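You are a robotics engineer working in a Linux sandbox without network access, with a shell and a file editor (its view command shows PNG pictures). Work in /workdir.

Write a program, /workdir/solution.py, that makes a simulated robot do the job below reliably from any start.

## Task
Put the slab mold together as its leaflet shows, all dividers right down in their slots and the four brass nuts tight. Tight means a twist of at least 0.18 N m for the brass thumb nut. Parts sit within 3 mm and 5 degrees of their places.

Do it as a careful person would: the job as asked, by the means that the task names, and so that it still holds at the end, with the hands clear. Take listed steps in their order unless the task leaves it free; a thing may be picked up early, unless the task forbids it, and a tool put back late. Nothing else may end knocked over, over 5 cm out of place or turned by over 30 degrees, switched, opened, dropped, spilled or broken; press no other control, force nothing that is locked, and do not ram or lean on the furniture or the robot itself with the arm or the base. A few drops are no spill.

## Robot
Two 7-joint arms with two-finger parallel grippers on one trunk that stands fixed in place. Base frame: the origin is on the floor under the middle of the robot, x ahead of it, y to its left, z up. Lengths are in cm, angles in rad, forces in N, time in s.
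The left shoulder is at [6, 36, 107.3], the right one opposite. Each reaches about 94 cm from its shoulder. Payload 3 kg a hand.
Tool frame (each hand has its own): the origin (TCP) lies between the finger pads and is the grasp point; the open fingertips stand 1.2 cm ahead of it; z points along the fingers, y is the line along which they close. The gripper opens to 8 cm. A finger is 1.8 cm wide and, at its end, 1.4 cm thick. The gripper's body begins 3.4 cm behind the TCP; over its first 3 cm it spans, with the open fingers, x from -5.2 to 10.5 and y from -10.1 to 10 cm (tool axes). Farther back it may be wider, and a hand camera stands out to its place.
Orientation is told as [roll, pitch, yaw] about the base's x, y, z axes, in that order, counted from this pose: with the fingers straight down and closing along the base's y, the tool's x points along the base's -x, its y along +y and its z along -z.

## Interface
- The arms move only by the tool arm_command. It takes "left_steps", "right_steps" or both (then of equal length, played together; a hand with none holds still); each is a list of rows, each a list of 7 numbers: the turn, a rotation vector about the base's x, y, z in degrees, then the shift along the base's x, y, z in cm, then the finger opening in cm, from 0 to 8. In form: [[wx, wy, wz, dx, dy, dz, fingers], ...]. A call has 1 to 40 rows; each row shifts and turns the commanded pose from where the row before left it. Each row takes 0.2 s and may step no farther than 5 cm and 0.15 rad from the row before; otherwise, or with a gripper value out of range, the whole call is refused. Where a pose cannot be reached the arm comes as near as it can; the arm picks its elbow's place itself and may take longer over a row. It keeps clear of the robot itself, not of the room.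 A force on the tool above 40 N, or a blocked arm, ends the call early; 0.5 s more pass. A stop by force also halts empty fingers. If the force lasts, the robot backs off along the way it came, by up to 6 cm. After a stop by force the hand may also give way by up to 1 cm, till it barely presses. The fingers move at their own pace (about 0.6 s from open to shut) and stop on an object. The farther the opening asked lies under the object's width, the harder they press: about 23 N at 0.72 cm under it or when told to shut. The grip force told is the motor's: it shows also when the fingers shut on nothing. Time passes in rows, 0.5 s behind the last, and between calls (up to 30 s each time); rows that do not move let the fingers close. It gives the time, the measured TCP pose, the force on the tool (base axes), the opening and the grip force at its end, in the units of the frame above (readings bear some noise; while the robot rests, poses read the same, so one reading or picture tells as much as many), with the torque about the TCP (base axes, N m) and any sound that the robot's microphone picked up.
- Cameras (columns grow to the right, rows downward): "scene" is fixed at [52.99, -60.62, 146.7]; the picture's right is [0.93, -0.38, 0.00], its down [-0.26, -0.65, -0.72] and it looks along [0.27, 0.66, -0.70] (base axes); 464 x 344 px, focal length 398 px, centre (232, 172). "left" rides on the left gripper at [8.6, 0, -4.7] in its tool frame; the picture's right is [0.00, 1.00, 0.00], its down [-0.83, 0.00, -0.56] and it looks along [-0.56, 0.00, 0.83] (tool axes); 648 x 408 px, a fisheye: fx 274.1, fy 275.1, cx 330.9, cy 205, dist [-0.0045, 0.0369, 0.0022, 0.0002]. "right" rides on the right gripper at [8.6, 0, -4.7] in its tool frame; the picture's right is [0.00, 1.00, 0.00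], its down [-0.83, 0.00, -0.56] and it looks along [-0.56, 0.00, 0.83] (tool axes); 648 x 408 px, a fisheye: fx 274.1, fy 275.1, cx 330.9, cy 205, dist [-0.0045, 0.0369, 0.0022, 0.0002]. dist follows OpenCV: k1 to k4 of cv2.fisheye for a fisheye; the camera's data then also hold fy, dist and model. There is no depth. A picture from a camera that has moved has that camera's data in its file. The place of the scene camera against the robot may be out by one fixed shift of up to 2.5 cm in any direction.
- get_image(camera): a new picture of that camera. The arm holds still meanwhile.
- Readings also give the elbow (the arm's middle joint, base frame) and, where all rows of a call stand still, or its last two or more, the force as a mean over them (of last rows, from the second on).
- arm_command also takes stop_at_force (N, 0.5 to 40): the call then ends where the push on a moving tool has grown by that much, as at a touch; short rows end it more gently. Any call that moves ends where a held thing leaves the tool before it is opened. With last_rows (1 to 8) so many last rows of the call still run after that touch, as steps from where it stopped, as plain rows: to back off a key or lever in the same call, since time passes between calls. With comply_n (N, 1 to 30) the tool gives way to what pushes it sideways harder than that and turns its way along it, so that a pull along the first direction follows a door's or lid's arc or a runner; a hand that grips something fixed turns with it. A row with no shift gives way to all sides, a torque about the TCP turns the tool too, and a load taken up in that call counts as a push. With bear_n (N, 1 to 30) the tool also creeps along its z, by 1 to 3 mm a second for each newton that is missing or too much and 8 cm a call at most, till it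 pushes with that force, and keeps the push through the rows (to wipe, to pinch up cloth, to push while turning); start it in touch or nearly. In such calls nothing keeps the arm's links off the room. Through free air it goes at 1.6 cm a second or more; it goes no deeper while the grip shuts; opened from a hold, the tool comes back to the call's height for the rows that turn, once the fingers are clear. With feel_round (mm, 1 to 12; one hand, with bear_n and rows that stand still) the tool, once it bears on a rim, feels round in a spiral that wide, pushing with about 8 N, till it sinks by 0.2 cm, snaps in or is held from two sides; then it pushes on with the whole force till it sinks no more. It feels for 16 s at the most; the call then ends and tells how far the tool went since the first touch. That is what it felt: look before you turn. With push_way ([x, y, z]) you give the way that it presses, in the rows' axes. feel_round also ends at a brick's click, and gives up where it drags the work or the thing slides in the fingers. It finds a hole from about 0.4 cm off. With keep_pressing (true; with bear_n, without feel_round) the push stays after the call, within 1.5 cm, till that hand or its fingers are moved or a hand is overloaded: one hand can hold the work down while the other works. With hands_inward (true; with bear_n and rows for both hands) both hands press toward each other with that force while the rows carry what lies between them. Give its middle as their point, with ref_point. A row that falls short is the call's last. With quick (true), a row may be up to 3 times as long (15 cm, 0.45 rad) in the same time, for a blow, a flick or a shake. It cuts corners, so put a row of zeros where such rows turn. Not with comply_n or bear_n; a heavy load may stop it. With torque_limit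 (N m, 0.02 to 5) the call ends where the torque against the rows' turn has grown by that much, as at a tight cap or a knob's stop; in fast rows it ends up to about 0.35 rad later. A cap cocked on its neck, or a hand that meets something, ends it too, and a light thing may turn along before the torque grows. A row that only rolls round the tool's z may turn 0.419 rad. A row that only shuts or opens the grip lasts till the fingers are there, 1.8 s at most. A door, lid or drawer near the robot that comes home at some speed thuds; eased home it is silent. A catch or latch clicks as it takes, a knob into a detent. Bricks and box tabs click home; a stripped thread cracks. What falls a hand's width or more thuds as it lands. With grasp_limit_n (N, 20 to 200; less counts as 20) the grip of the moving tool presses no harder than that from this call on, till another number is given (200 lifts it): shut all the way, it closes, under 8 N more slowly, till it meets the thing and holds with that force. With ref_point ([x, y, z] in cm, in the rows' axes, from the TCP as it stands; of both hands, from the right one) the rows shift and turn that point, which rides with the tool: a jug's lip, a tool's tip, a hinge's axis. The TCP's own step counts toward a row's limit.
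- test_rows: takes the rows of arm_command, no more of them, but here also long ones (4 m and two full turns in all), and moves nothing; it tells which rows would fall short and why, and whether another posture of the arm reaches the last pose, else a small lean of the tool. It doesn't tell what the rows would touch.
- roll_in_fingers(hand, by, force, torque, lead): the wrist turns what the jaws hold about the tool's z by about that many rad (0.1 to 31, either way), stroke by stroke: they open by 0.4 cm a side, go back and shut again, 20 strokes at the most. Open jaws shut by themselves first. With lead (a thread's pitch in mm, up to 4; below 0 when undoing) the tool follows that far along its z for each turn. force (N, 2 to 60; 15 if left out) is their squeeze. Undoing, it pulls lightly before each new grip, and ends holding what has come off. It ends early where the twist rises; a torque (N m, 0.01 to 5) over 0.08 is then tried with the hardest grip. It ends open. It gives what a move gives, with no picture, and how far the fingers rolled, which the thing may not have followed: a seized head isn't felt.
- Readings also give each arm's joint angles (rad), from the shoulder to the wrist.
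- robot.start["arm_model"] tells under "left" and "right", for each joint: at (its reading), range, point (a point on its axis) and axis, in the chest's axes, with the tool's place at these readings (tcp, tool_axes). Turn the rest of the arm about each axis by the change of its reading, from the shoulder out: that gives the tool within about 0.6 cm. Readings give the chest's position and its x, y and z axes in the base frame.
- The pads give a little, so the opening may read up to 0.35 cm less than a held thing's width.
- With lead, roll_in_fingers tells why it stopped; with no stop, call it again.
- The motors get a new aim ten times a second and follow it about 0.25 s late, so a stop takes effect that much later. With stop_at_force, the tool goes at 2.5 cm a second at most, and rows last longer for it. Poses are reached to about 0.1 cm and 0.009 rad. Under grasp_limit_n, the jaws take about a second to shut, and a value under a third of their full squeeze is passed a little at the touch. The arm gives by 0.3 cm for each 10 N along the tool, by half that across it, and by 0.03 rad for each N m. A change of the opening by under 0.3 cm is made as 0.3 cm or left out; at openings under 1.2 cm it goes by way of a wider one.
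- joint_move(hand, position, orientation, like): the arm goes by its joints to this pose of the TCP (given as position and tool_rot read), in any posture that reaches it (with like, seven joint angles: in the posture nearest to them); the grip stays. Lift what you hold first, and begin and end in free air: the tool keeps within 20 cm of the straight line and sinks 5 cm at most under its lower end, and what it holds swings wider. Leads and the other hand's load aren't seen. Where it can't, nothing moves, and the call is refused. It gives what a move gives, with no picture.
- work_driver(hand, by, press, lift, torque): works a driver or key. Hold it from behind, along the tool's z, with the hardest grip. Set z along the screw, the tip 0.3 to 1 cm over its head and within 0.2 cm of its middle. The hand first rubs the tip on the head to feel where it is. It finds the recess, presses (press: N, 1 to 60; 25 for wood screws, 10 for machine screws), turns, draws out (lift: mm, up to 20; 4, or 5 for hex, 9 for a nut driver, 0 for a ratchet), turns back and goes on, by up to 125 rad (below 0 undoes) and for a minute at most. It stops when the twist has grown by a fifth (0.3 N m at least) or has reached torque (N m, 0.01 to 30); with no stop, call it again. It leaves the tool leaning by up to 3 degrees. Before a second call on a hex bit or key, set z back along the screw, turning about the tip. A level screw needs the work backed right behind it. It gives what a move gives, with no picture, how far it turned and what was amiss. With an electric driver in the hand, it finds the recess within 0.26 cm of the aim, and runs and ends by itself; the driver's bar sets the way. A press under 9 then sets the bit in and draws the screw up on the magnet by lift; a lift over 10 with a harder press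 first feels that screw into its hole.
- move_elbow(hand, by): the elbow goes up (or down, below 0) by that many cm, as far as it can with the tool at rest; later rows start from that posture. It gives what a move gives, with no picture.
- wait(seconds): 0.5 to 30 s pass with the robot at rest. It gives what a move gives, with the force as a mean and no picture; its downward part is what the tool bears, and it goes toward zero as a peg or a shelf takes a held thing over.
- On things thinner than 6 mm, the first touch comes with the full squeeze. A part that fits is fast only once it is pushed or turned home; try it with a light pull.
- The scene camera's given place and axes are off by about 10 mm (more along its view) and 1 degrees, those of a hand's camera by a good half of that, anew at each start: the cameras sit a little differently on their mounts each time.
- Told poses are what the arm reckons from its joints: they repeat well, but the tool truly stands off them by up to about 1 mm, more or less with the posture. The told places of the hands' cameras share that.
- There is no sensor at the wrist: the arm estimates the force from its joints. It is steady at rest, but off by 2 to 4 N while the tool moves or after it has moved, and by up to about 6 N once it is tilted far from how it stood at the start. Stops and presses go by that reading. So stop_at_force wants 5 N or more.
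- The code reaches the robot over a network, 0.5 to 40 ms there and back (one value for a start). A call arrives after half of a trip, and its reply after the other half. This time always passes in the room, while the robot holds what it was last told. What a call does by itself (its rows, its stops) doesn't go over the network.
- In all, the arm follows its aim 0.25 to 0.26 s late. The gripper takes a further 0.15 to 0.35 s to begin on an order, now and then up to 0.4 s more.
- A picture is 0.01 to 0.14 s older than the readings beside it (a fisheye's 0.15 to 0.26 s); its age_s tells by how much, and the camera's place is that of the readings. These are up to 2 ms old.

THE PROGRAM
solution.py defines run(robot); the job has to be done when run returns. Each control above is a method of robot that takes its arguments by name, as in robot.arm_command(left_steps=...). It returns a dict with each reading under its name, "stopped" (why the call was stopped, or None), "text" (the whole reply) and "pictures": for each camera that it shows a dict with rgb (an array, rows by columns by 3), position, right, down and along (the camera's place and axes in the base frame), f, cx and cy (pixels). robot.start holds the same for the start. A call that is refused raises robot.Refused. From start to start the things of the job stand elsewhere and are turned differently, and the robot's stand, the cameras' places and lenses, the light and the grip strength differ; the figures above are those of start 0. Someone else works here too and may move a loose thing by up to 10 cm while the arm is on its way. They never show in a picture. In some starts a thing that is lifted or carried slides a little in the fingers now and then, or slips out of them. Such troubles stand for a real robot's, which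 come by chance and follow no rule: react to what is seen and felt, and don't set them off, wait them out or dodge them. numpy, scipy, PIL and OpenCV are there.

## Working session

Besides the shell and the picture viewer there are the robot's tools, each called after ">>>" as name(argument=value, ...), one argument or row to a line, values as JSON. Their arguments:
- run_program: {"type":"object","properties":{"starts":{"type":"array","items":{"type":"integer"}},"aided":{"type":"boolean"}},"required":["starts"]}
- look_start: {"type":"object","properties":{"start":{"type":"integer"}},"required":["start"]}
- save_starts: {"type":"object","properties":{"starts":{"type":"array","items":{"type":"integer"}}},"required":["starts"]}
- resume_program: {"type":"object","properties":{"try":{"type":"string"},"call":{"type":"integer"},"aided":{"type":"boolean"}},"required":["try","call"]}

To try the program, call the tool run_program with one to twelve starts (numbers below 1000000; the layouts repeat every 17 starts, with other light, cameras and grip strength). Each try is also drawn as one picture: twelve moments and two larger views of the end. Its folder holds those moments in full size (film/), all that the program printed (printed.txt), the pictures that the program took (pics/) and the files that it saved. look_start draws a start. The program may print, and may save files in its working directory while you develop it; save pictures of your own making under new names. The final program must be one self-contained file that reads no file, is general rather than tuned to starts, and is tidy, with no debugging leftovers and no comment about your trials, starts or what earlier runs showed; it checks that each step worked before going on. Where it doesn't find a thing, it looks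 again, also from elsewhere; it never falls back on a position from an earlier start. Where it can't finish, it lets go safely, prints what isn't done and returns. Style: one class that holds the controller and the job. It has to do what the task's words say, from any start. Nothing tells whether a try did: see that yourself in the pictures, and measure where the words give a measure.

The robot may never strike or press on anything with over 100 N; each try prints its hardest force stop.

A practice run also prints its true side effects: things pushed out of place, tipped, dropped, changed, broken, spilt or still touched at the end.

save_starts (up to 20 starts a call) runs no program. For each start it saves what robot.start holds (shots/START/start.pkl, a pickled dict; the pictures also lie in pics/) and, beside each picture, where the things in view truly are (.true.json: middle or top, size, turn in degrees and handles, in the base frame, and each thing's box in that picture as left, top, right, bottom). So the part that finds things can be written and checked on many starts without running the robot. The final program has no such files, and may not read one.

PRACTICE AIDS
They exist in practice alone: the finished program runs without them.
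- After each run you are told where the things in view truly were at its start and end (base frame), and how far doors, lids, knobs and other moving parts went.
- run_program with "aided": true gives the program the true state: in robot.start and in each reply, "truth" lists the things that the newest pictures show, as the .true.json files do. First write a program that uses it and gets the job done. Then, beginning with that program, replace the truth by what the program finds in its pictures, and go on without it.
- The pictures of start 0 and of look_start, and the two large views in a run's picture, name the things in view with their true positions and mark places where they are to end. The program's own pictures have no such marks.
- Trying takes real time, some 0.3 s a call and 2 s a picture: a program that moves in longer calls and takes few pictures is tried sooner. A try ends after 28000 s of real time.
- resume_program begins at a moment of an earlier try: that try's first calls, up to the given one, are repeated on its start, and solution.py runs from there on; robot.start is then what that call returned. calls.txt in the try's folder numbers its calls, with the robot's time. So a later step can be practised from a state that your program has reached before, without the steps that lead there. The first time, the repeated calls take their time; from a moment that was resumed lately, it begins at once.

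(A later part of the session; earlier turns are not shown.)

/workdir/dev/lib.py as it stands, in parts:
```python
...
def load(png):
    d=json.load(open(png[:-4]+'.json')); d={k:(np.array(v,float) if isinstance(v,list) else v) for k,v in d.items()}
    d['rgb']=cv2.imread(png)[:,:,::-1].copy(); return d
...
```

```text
right [72.  0. 90.] err 0.15 None [0.883, 0.93, -0.59, 1.232, 0.517, 1.129, 1.311] 43.4
right [ 48. -44. 102.] err 0.13 None [0.728, -0.476, -0.892, 2.522, -0.443, 0.974, 0.147] 47.8
left [62. 44. 94.] err 0.16 None [-0.4, 0.157, 0.248, 2.468, -0.035, 0.035, -3.187] 53.6
left [62. 32. 94.] err 0.12 None [0.11, 0.141, -0.101, 2.454, -0.513, 0.07, -2.534] 56.2
left [62. 20. 94.] err 0.12 None [0.356, 0.19, -0.127, 2.342, -0.721, 0.194, -2.135] 58.8
left [62.  8. 94.] err 0.12 None [0.503, 0.293, -0.051, 2.162, -0.737, 0.349, -1.939] 61.5
left [80.  8. 94.] err 0.04 None [0.314, 0.723, 0.079, 1.482, -0.503, 0.55, -2.313] 64.3
left [80. 20. 94.] err 0.18 None [0.115, 0.616, 0.11, 1.688, -0.487, 0.41, -2.461] 66.9
left [80. 32. 94.] err 0.12 None [-0.099, 0.572, 0.155, 1.78, -0.398, 0.33, -2.698] 69.6
left [80. 44. 94.] err 0.17 None [-0.363, 0.592, 0.265, 1.775, -0.328, 0.318, -2.946] 72.2
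left [74.  12.8 92. ] err 0.07 None [0.288, 0.684, 0.052, 1.461, -0.04, 0.997, -1.216] 77.2
left [72.   6.8 92. ] err 0.10 None [0.749, 0.602, -0.349, 1.763, 0.068, 0.496, 0.435] 81.8
left [68.   6.8 90. ] err 0.11 None [0.579, 0.709, -0.202, 1.457, 0.222, 1.155, 0.304] 84.6
left [72.   6.8 90. ] err 0.06 None [0.742, 0.771, -0.429, 1.442, 0.351, 1.004, 1.281] 88.3
left [ 48.  44. 102.] err 0.05 None [0.499, -0.379, -0.675, 2.527, -0.286, 0.932, 0.031] 92.5
{'stopped': None, 'text': 'left hand would fall short: row 2, 3 (row 2: the arm is stretched; short by 11.9 cm and 0.0 rad; another posture of the arm reaches the last pose)', 'left hand would fall short': 'row 2, 3 (row 2: the arm is stretched; short by 11.9 cm and 0.0 rad; another posture of the arm reaches the last pose)'}
{'stopped': None, 'text': 'left hand would fall short: row 2 (row 2: joint 7 at its end (1 is at the shoulder); short by 0.0 cm and 0.07 rad; another posture of the arm reaches the last pose)', 'left hand would fall short': 'row 2 (row 2: joint 7 at its end (1 is at the shoulder); short by 0.0 cm and 0.07 rad; another posture of the arm reaches the last pose)'}
real 70.15569043159485
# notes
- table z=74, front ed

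start 12: the program ran to its end; ended at 95 s after 78 calls; force stops 0; side effects: none; picture: runs/007_start12/film.png
truly, at the start (base frame, cm): long mold wall middle [76.9, 25.5, 76.0], turned -2.0 degrees; short mold wall middle [58.2, 16.4, 76.0], turned -89.0 degrees; long divider middle [70.5, -11.2, 77.5], turned 0.0 degrees; long mold wall middle [81.0, 30.3, 76.0], turned 0.0 degrees; short mold wall middle [64.1, 8.8, 76.0], turned -62.0 degrees; long divider middle [70.5, -14.5, 77.5], turned 0.0 degrees; cross divider middle [70.5, -17.8, 77.5], turned 0.0 degrees; cross divider middle [70.5, -21.1, 77.5], turned 0.0 degrees; cross divider middle [70.6, -24.4, 77.5], turned 0.0 degrees; cross divider middle [70.6, -27.7, 77.5], turned 0.0 degrees; brass thumb nut middle [65.4, 35.0, 74.7], turned -111.0 degrees; brass thumb nut middle [82.1, 41.0, 74.7], turned -25.0 degrees; brass thumb nut middle [77.2, 34.9, 74.7], turned -25.0 degrees; brass thumb nut middle [92.6, 37.3, 74.7], turned 74.0 degrees; divider holder middle [70.5, -19.4, 74.9], turned -90.0 degrees; purple soap wedge middle [65.1, 45.8, 76.2], turned -179.0 degrees
truly, at the end (base frame, cm): long mold wall middle [76.9, 25.5, 76.0], turned -2.0 degrees; short mold wall middle [58.2, 16.4, 76.0], turned -89.0 degrees; long divider middle [70.5, -11.2, 77.5], turned 0.0 degrees; long mold wall middle [81.0, 30.3, 76.0], turned 0.0 degrees; short mold wall middle [64.1, 8.8, 76.0], turned -62.0 degrees; long divider middle [70.5, -14.5, 77.5], turned 0.0 degrees; cross divider middle [70.5, -17.8, 77.5], turned 0.0 degrees; cross divider middle [70.5, -21.1, 77.5], turned 0.0 degrees; cross divider middle [70.6, -24.4, 77.5], turned 0.0 degrees; cross divider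 middle [70.6, -27.7, 77.5], turned 0.0 degrees; brass thumb nut middle [65.4, 35.0, 74.7], turned -111.0 degrees; brass thumb nut middle [82.1, 41.0, 74.7], turned -25.0 degrees; brass thumb nut middle [77.2, 34.9, 74.7], turned -25.0 degrees; brass thumb nut middle [92.6, 37.3, 74.7], turned 74.0 degrees; purple soap wedge middle [65.1, 45.8, 76.2], turned -179.0 degrees; red soap peony middle [73.9, 47.9, 76.1], turned 50.0 degrees
ight [ 80. -26.  94.] err 0.21 None [0.122, 0.583, 0.007, 1.752, -0.316, 0.342, -2.656] 30.0
right [74. -6. 92.] err 0.27 None [0.471, 0.773, -0.082, 1.307, 0.065, 1.065, -1.192] 35.5
right [72.  0. 92.] err 0.25 None [0.916, 0.721, -0.475, 1.604, 0.211, 0.585, 0.436] 40.1
right [68.  0. 90.] err 0.20 None [0.737, 0.843, -0.344, 1.257, 0.353, 1.255, 0.337] 42.8
right [72.  0. 90.] err 0.20 None [0.845, 0.906, -0.522, 1.241, 0.45, 1.107, 1.342] 46.4
right [ 48. -44. 102.] err 0.22 None [0.672, -0.442, -0.845, 2.52, -0.396, 0.962, 0.11] 50.8
left [62. 44. 94.] err 0.14 None [0.026, 0.155, -0.115, 2.454, 0.375, 0.049, -3.508] 56.6
left [62. 32. 94.] err 0.18 None [0.585, 0.162, -0.517, 2.48, -0.12, 0.04, -2.841] 59.2
left [62. 20. 94.] err 0.14 None [1.002, 0.246, -0.726, 2.388, -0.236, 0.122, -2.496] 61.8
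left [62.  8. 94.] err 0.06 None [1.173, 0.37, -0.702, 2.21, -0.192, 0.25, -2.323] 64.4
left [80.  8. 94.] err 0.11 None [0.691, 0.759, -0.384, 1.503, 0.037, 0.494, -2.62] 67.3
left [80. 20. 94.] err 0.09 None [0.524, 0.639, -0.337, 1.71, 0.077, 0.361, -2.824] 69.9
left [80. 32. 94.] err 0.16 None [0.29, 0.581, -0.246, 1.792, 0.147, 0.304, -3.067] 72.5
left [80. 44. 94.] err 0.12 None [0.024, 0.578, -0.134, 1.778, 0.23, 0.307, -3.328] 75.1
left [74.  12.8 92. ] err 0.09 None [0.689, 0.74, -0.471, 1.456, 0.367, 1.03, -1.435] 79.9
left [72.   6.8 92. ] err 0.09 None [1.14, 0.771, -0.805, 1.73, 0.635, 0.59, 0.094] 84.5
left [68.   6.8 90. ] err 0.12 None [0.925, 0.831, -0.688, 1.433, 0.583, 1.25, 0.126] 87.1
left [72.   6.8 90. ] err 0.11 None [1.035, 0.949, -0.876, 1.41, 0.761, 1.134, 1.094] 90.7
left [ 48.  44. 102.] err 0.07 None [2.103, 0.436, -2.314, 2.522, 0.398, 0.96, -0.499] 95.2
{'stopped': None, 'text': 'left hand would fall short: row 2, 3 (row 2: joint 1 at its end (1 is at the shoulder); short by 11.9 cm and 0.0 rad; another posture of the arm reaches the last pose)', 'left hand would fall short': 'row 2, 3 (row 2: joint 1 at its end (1 is at the shoulder); short by 11.9 cm and 0.0 rad; another posture of the arm reaches the last pose)'}
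{'stopped': None, 'text': 'left hand would fall short: row 2 (row 2: joint 7 at its end (1 is at the shoulder); short by 0.0 cm and 0.07 rad; another posture of the arm reaches the last pose)', 'left hand would fall short': 'row 2 (row 2: joint 7 at its end (1 is at the shoulder); short by 0.0 cm and 0.07 rad; another posture of the arm reaches the last pose)'}
real 67.8291597366333
# notes
- table z=74, front ed

start 13: the program ran to its end; ended at 98 s after 78 calls; force stops 0; side effects: none; picture: runs/007_start13/film.png
truly, at the start (base frame, cm): long mold wall middle [72.6, 25.5, 76.0], turned -173.0 degrees; short mold wall middle [63.6, -15.9, 76.0], turned -73.0 degrees; long divider middle [81.3, -11.8, 77.5], turned 13.0 degrees; long mold wall middle [85.6, 31.7, 76.0], turned 3.0 degrees; short mold wall middle [63.5, 17.1, 76.0], turned 149.0 degrees; long divider middle [82.0, -15.0, 77.5], turned 13.0 degrees; cross divider middle [82.7, -18.2, 77.5], turned 13.0 degrees; cross divider middle [83.5, -21.4, 77.5], turned 13.0 degrees; cross divider middle [84.2, -24.7, 77.5], turned 13.0 degrees; cross divider middle [84.9, -27.9, 77.5], turned 13.0 degrees; brass thumb nut middle [64.7, 32.3, 74.7], turned 127.0 degrees; brass thumb nut middle [64.5, 38.9, 74.7], turned -25.0 degrees; brass thumb nut middle [81.8, 38.2, 74.7], turned -93.0 degrees; brass thumb nut middle [91.8, 38.1, 74.7], turned -27.0 degrees; divider holder middle [83.1, -19.8, 74.9], turned -77.0 degrees; purple soap wedge middle [65.1, 45.8, 76.2], turned -179.0 degrees
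truly, at the end (base frame, cm): long mold wall middle [72.6, 25.5, 76.0], turned -173.0 degrees; short mold wall middle [63.6, -15.9, 76.0], turned -73.0 degrees; long divider middle [81.3, -11.8, 77.5], turned 13.0 degrees; long mold wall middle [85.6, 31.7, 76.0], turned 3.0 degrees; short mold wall middle [63.5, 17.1, 76.0], turned 149.0 degrees; long divider middle [82.0, -15.0, 77.5], turned 13.0 degrees; cross divider middle [82.7, -18.2, 77.5], turned 13.0 degrees; cross divider middle [83.5, -21.4, 77.5], turned 13.0 degrees; cross divider middle [84.2, -24.7, 77.5], turned 13.0 degrees; cross divider middle [84.9, -27.9, 77.5], turned 13.0 degrees; brass thumb nut middle [64.7, 32.3, 74.7], turned 127.0 degrees; brass thumb nut middle [64.5, 38.9, 74.7], turned -25.0 degrees; brass thumb nut middle [81.8, 38.2, 74.7], turned -93.0 degrees; brass thumb nut middle [91.8, 38.1, 74.7], turned -27.0 degrees; purple soap wedge middle [65.1, 45.8, 76.2], turned -179.0 degrees; purple soap wedge middle [64.7, 53.3, 76.2], turned 3.0 degrees
ight [ 80. -26.  94.] err 0.06 None [0.136, 0.578, -0.009, 1.759, -0.3, 0.339, -2.662] 28.2
right [74. -6. 92.] err 0.13 None [0.51, 0.78, -0.134, 1.3, 0.108, 1.07, -1.208] 33.8
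right [72.  0. 92.] err 0.09 None [0.951, 0.733, -0.513, 1.6, 0.251, 0.597, 0.417] 38.4
right [68.  0. 90.] err 0.12 None [0.742, 0.845, -0.353, 1.253, 0.354, 1.258, 0.339] 41.0
right [72.  0. 90.] err 0.07 None [0.867, 0.916, -0.559, 1.239, 0.485, 1.117, 1.325] 44.7
right [ 48. -44. 102.] err 0.12 None [0.709, -0.461, -0.876, 2.519, -0.421, 0.974, 0.133] 49.1
left [62. 44. 94.] err 0.10 None [0.012, 0.154, -0.101, 2.457, 0.36, 0.045, -3.496] 55.0
left [62. 32. 94.] err 0.20 None [0.56, 0.161, -0.497, 2.48, -0.129, 0.038, -2.838] 58.4
left [62. 20. 94.] err 0.15 None [0.967, 0.241, -0.698, 2.386, -0.278, 0.122, -2.466] 61.8
left [62.  8. 94.] err 0.14 None [1.14, 0.363, -0.674, 2.206, -0.243, 0.251, -2.285] 64.4
left [80.  8. 94.] err 0.07 None [0.686, 0.757, -0.377, 1.504, 0.016, 0.49, -2.604] 68.0
left [80. 20. 94.] err 0.10 None [0.518, 0.639, -0.332, 1.707, 0.054, 0.363, -2.805] 71.4
left [80. 32. 94.] err 0.23 None [0.284, 0.579, -0.237, 1.796, 0.124, 0.3, -3.049] 74.0
left [80. 44. 94.] err 0.17 None [0.024, 0.578, -0.133, 1.78, 0.218, 0.304, -3.314] 76.8
left [74.  12.8 92. ] err 0.09 None [0.665, 0.735, -0.44, 1.452, 0.335, 1.03, -1.412] 81.8
left [72.   6.8 92. ] err 0.16 None [1.11, 0.754, -0.768, 1.731, 0.595, 0.576, 0.112] 86.4
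left [68.   6.8 90. ] err 0.10 None [0.915, 0.827, -0.672, 1.431, 0.576, 1.25, 0.126] 89.8
left [72.   6.8 90. ] err 0.11 None [1.016, 0.934, -0.843, 1.41, 0.723, 1.124, 1.115] 93.4
left [ 48.  44. 102.] err 0.04 None [0.941, -0.625, -1.073, 2.498, -0.628, 1.066, 0.3] 98.0
{'stopped': None, 'text': 'left hand would fall short: row 2, 3 (row 2: joint 1 at its end (1 is at the shoulder); short by 11.9 cm and 0.0 rad; another posture of the arm reaches the last pose)', 'left hand would fall short': 'row 2, 3 (row 2: joint 1 at its end (1 is at the shoulder); short by 11.9 cm and 0.0 rad; another posture of the arm reaches the last pose)'}
{'stopped': None, 'text': 'left hand would fall short: row 2 (row 2: joint 7 at its end (1 is at the shoulder); short by 0.0 cm and 0.07 rad; another posture of the arm reaches the last pose)', 'left hand would fall short': 'row 2 (row 2: joint 7 at its end (1 is at the shoulder); short by 0.0 cm and 0.07 rad; another posture of the arm reaches the last pose)'}
real 67.96379494667053
# notes
- table z=74, front ed

start 14: the program ran to its end; ended at 98 s after 78 calls; force stops 0; side effects: none; picture: runs/007_start14/film.png
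truly, at the start (base frame, cm): long mold wall middle [78.3, 25.3, 76.0], turned 1.0 degrees; short mold wall middle [65.5, -20.4, 76.0], turned 110.0 degrees; long divider middle [83.3, -11.3, 77.5], turned 4.0 degrees; long mold wall middle [82.5, 29.3, 76.0], turned -1.0 degrees; short mold wall middle [63.3, 13.3, 76.0], turned 145.0 degrees; long divider middle [83.6, -14.6, 77.5], turned 4.0 degrees; cross divider middle [83.8, -17.9, 77.5], turned 4.0 degrees; cross divider middle [84.1, -21.2, 77.5], turned 4.0 degrees; cross divider middle [84.3, -24.5, 77.5], turned 4.0 degrees; cross divider middle [84.6, -27.8, 77.5], turned 4.0 degrees; brass thumb nut middle [65.0, 36.6, 74.7], turned 86.0 degrees; brass thumb nut middle [71.1, 35.1, 74.7], turned 44.0 degrees; brass thumb nut middle [79.3, 35.4, 74.7], turned -21.0 degrees; brass thumb nut middle [91.2, 36.0, 74.7], turned 175.0 degrees; divider holder middle [84.0, -19.6, 74.9], turned -86.0 degrees; purple soap wedge middle [65.1, 45.8, 76.2], turned -179.0 degrees
truly, at the end (base frame, cm): long mold wall middle [78.3, 25.3, 76.0], turned 1.0 degrees; short mold wall middle [65.5, -20.4, 76.0], turned 110.0 degrees; long divider middle [83.3, -11.3, 77.5], turned 4.0 degrees; long mold wall middle [82.5, 29.3, 76.0], turned -1.0 degrees; short mold wall middle [63.3, 13.3, 76.0], turned 145.0 degrees; long divider middle [83.6, -14.6, 77.5], turned 4.0 degrees; cross divider middle [83.8, -17.9, 77.5], turned 4.0 degrees; cross divider middle [84.1, -21.2, 77.5], turned 4.0 degrees; cross divider middle [84.3, -24.5, 77.5], turned 4.0 degrees; cross divider middle [84.6, -27.8, 77.5], turned 4.0 degrees; brass thumb nut middle [65.0, 36.6, 74.7], turned 86.0 degrees; brass thumb nut middle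 [71.1, 35.1, 74.7], turned 44.0 degrees; brass thumb nut middle [79.3, 35.4, 74.7], turned -21.0 degrees; brass thumb nut middle [91.2, 36.0, 74.7], turned 175.0 degrees; purple soap wedge middle [65.1, 45.8, 76.2], turned -179.0 degrees; red soap peony middle [73.9, 47.9, 76.1], turned 50.0 degrees
0. -26.  94.] err 0.12 None [0.086, 0.581, 0.045, 1.754, -0.347, 0.347, -2.637] 29.4
right [74. -6. 92.] err 0.13 None [0.449, 0.773, -0.049, 1.306, 0.035, 1.063, -1.169] 34.2
right [72.  0. 92.] err 0.10 None [0.89, 0.712, -0.44, 1.602, 0.164, 0.586, 0.475] 38.9
right [68.  0. 90.] err 0.10 None [0.693, 0.829, -0.276, 1.262, 0.298, 1.244, 0.368] 42.2
right [72.  0. 90.] err 0.14 None [0.826, 0.892, -0.487, 1.251, 0.422, 1.094, 1.351] 45.8
right [ 48. -44. 102.] err 0.10 None [0.644, -0.422, -0.812, 2.519, -0.374, 0.956, 0.098] 51.1
left [62. 44. 94.] err 0.10 None [0.021, 0.154, -0.106, 2.457, 0.386, 0.044, -3.524] 56.8
left [62. 32. 94.] err 0.09 None [0.599, 0.162, -0.531, 2.48, -0.115, 0.04, -2.847] 59.6
left [62. 20. 94.] err 0.17 None [1.007, 0.248, -0.733, 2.389, -0.25, 0.12, -2.485] 62.2
left [62.  8. 94.] err 0.14 None [1.183, 0.377, -0.714, 2.208, -0.182, 0.248, -2.33] 64.8
left [80.  8. 94.] err 0.08 None [0.71, 0.764, -0.408, 1.504, 0.059, 0.492, -2.634] 67.6
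left [80. 20. 94.] err 0.20 None [0.546, 0.648, -0.361, 1.705, 0.094, 0.363, -2.833] 71.0
left [80. 32. 94.] err 0.08 None [0.314, 0.583, -0.271, 1.794, 0.164, 0.302, -3.077] 73.8
left [80. 44. 94.] err 0.16 None [0.047, 0.581, -0.157, 1.78, 0.248, 0.305, -3.337] 76.5
left [74.  12.8 92. ] err 0.09 None [0.679, 0.74, -0.461, 1.452, 0.353, 1.031, -1.431] 82.1
left [72.   6.8 92. ] err 0.15 None [1.126, 0.764, -0.789, 1.73, 0.621, 0.585, 0.093] 86.8
left [68.   6.8 90. ] err 0.08 None [0.93, 0.834, -0.695, 1.431, 0.59, 1.253, 0.119] 89.5
left [72.   6.8 90. ] err 0.08 None [1.035, 0.953, -0.878, 1.408, 0.763, 1.138, 1.089] 93.2
left [ 48.  44. 102.] err 0.13 None [2.063, 0.452, -2.272, 2.515, 0.41, 0.969, -0.506] 98.3
{'stopped': None, 'text': 'left hand would fall short: row 2, 3 (row 2: joint 1 at its end (1 is at the shoulder); short by 12.0 cm and 0.0 rad; another posture of the arm reaches the last pose)', 'left hand would fall short': 'row 2, 3 (row 2: joint 1 at its end (1 is at the shoulder); short by 12.0 cm and 0.0 rad; another posture of the arm reaches the last pose)'}
{'stopped': None, 'text': 'left hand would fall short: row 2 (row 2: joint 7 at its end (1 is at the shoulder); short by 0.0 cm and 0.07 rad; another posture of the arm reaches the last pose)', 'left hand would fall short': 'row 2 (row 2: joint 7 at its end (1 is at the shoulder); short by 0.0 cm and 0.07 rad; another posture of the arm reaches the last pose)'}
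real 69.58323359489441
# notes
- table z=74, front ed

start 16: the program ran to its end; ended at 96 s after 78 calls; force stops 0; side effects: none; picture: runs/007_start16/film.png
truly, at the start (base frame, cm): long mold wall middle [80.8, 24.6, 76.0], turned 10.0 degrees; short mold wall middle [65.4, -12.4, 76.0], turned 102.0 degrees; long divider middle [79.7, -11.8, 77.5], turned 4.0 degrees; long mold wall middle [81.0, 30.3, 76.0], turned 0.0 degrees; short mold wall middle [62.6, 4.6, 76.0], turned 97.0 degrees; long divider middle [79.9, -15.1, 77.5], turned 4.0 degrees; cross divider middle [80.2, -18.4, 77.5], turned 4.0 degrees; cross divider middle [80.4, -21.7, 77.5], turned 4.0 degrees; cross divider middle [80.7, -25.0, 77.5], turned 4.0 degrees; cross divider middle [80.9, -28.3, 77.5], turned 4.0 degrees; brass thumb nut middle [62.1, 24.0, 74.7], turned -145.0 degrees; brass thumb nut middle [73.8, 38.2, 74.7], turned -82.0 degrees; brass thumb nut middle [83.8, 41.1, 74.7], turned 67.0 degrees; brass thumb nut middle [78.8, 35.2, 74.7], turned -12.0 degrees; purple soap wedge middle [65.1, 45.8, 76.2], turned -179.0 degrees; divider holder middle [80.3, -20.1, 74.9], turned -86.0 degrees
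truly, at the end (base frame, cm): long mold wall middle [80.8, 24.6, 76.0], turned 10.0 degrees; short mold wall middle [65.4, -12.4, 76.0], turned 102.0 degrees; long divider middle [79.7, -11.8, 77.5], turned 4.0 degrees; long mold wall middle [81.0, 30.3, 76.0], turned 0.0 degrees; short mold wall middle [62.6, 4.6, 76.0], turned 97.0 degrees; long divider middle [79.9, -15.1, 77.5], turned 4.0 degrees; cross divider middle [80.2, -18.4, 77.5], turned 4.0 degrees; cross divider middle [80.4, -21.7, 77.5], turned 4.0 degrees; cross divider middle [80.7, -25.0, 77.5], turned 4.0 degrees; cross divider middle [80.9, -28.3, 77.5], turned 4.0 degrees; brass thumb nut middle [62.1, 24.0, 74.7], turned -145.0 degrees; brass thumb nut middle [73.8, 38.2, 74.7], turned -82.0 degrees; brass thumb nut middle [83.8, 41.1, 74.7], turned 67.0 degrees; brass thumb nut middle [78.8, 35.2, 74.7], turned -12.0 degrees; purple soap wedge middle [65.1, 45.8, 76.2], turned -179.0 degrees; purple soap wedge middle [64.7, 53.3, 76.2], turned 3.0 degrees
ht [ 80. -26.  94.] err 0.09 None [0.11, 0.579, 0.019, 1.758, -0.328, 0.34, -2.649] 28.7
right [74. -6. 92.] err 0.08 None [0.466, 0.777, -0.072, 1.302, 0.056, 1.068, -1.18] 33.5
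right [72.  0. 92.] err 0.16 None [0.927, 0.726, -0.485, 1.6, 0.216, 0.588, 0.436] 38.8
right [68.  0. 90.] err 0.12 None [0.723, 0.834, -0.321, 1.264, 0.337, 1.246, 0.347] 41.6
right [72.  0. 90.] err 0.10 None [0.852, 0.911, -0.536, 1.237, 0.471, 1.115, 1.33] 45.1
right [ 48. -44. 102.] err 0.13 None [0.661, -0.436, -0.831, 2.524, -0.391, 0.956, 0.11] 49.5
left [62. 44. 94.] err 0.04 None [-0.045, 0.15, -0.052, 2.461, 0.33, 0.042, -3.475] 55.3
left [62. 32. 94.] err 0.11 None [0.518, 0.157, -0.461, 2.478, -0.176, 0.04, -2.8] 58.0
left [62. 20. 94.] err 0.14 None [0.922, 0.232, -0.66, 2.384, -0.335, 0.126, -2.421] 60.6
left [62.  8. 94.] err 0.14 None [1.082, 0.349, -0.621, 2.203, -0.302, 0.257, -2.241] 63.2
left [80.  8. 94.] err 0.11 None [0.646, 0.747, -0.33, 1.506, -0.035, 0.49, -2.576] 66.0
left [80. 20. 94.] err 0.14 None [0.482, 0.632, -0.29, 1.707, 0.003, 0.361, -2.77] 69.3
left [80. 32. 94.] err 0.19 None [0.241, 0.574, -0.195, 1.794, 0.075, 0.298, -3.018] 71.9
left [80. 44. 94.] err 0.11 None [-0.023, 0.572, -0.086, 1.784, 0.164, 0.3, -3.279] 74.5
left [74.  12.8 92. ] err 0.12 None [0.627, 0.724, -0.389, 1.45, 0.295, 1.026, -1.4] 80.0
left [72.   6.8 92. ] err 0.10 None [1.084, 0.731, -0.733, 1.74, 0.538, 0.559, 0.145] 84.7
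left [68.   6.8 90. ] err 0.08 None [0.874, 0.801, -0.609, 1.438, 0.522, 1.227, 0.152] 88.1
left [72.   6.8 90. ] err 0.09 None [0.995, 0.916, -0.81, 1.412, 0.698, 1.112, 1.117] 91.7
left [ 48.  44. 102.] err 0.11 None [0.922, -0.604, -1.056, 2.499, -0.609, 1.058, 0.278] 95.8
{'stopped': None, 'text': 'left hand would fall short: row 2, 3 (row 2: joint 1 at its end (1 is at the shoulder); short by 11.9 cm and 0.0 rad; another posture of the arm reaches the last pose)', 'left hand would fall short': 'row 2, 3 (row 2: joint 1 at its end (1 is at the shoulder); short by 11.9 cm and 0.0 rad; another posture of the arm reaches the last pose)'}
{'stopped': None, 'text': 'left hand would fall short: row 2 (row 2: joint 7 at its end (1 is at the shoulder); short by 0.0 cm and 0.07 rad; another posture of the arm reaches the last pose)', 'left hand would fall short': 'row 2 (row 2: joint 7 at its end (1 is at the shoulder); short by 0.0 cm and 0.07 rad; another posture of the arm reaches the last pose)'}
real 70.09347629547119
# notes
- table z=74, front ed
```

```bash
cd /workdir; ls runs
```

```text
002_start3
003_start0
004_start0
005_start0
006_start0
007_start0
007_start1
007_start10
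007_start12
007_start13
007_start14
007_start16
007_start3
007_start4
007_start6
007_start8
007_start9
```

```bash
cd /workdir
python3 - <<'EOF'
import pickle,cv2,numpy as np
ims=[]
for s,ix in ((8,(0,2,5,13)),(10,(6,12,16,19)),(13,(1,7,14,18))):
    D=pickle.load(open(f'/workdir/runs/007_start{s}/D.pkl','rb'))
    ims.append(np.hstack([cv2.resize(D[i]['pic']['rgb'],None,fx=.6,fy=.6,interpolation=cv2.INTER_AREA) for i in ix]))
cv2.imwrite('/workdir/v/a.png',np.vstack(ims)[:,:,::-1])
EOF
```

```text
(no output)
```

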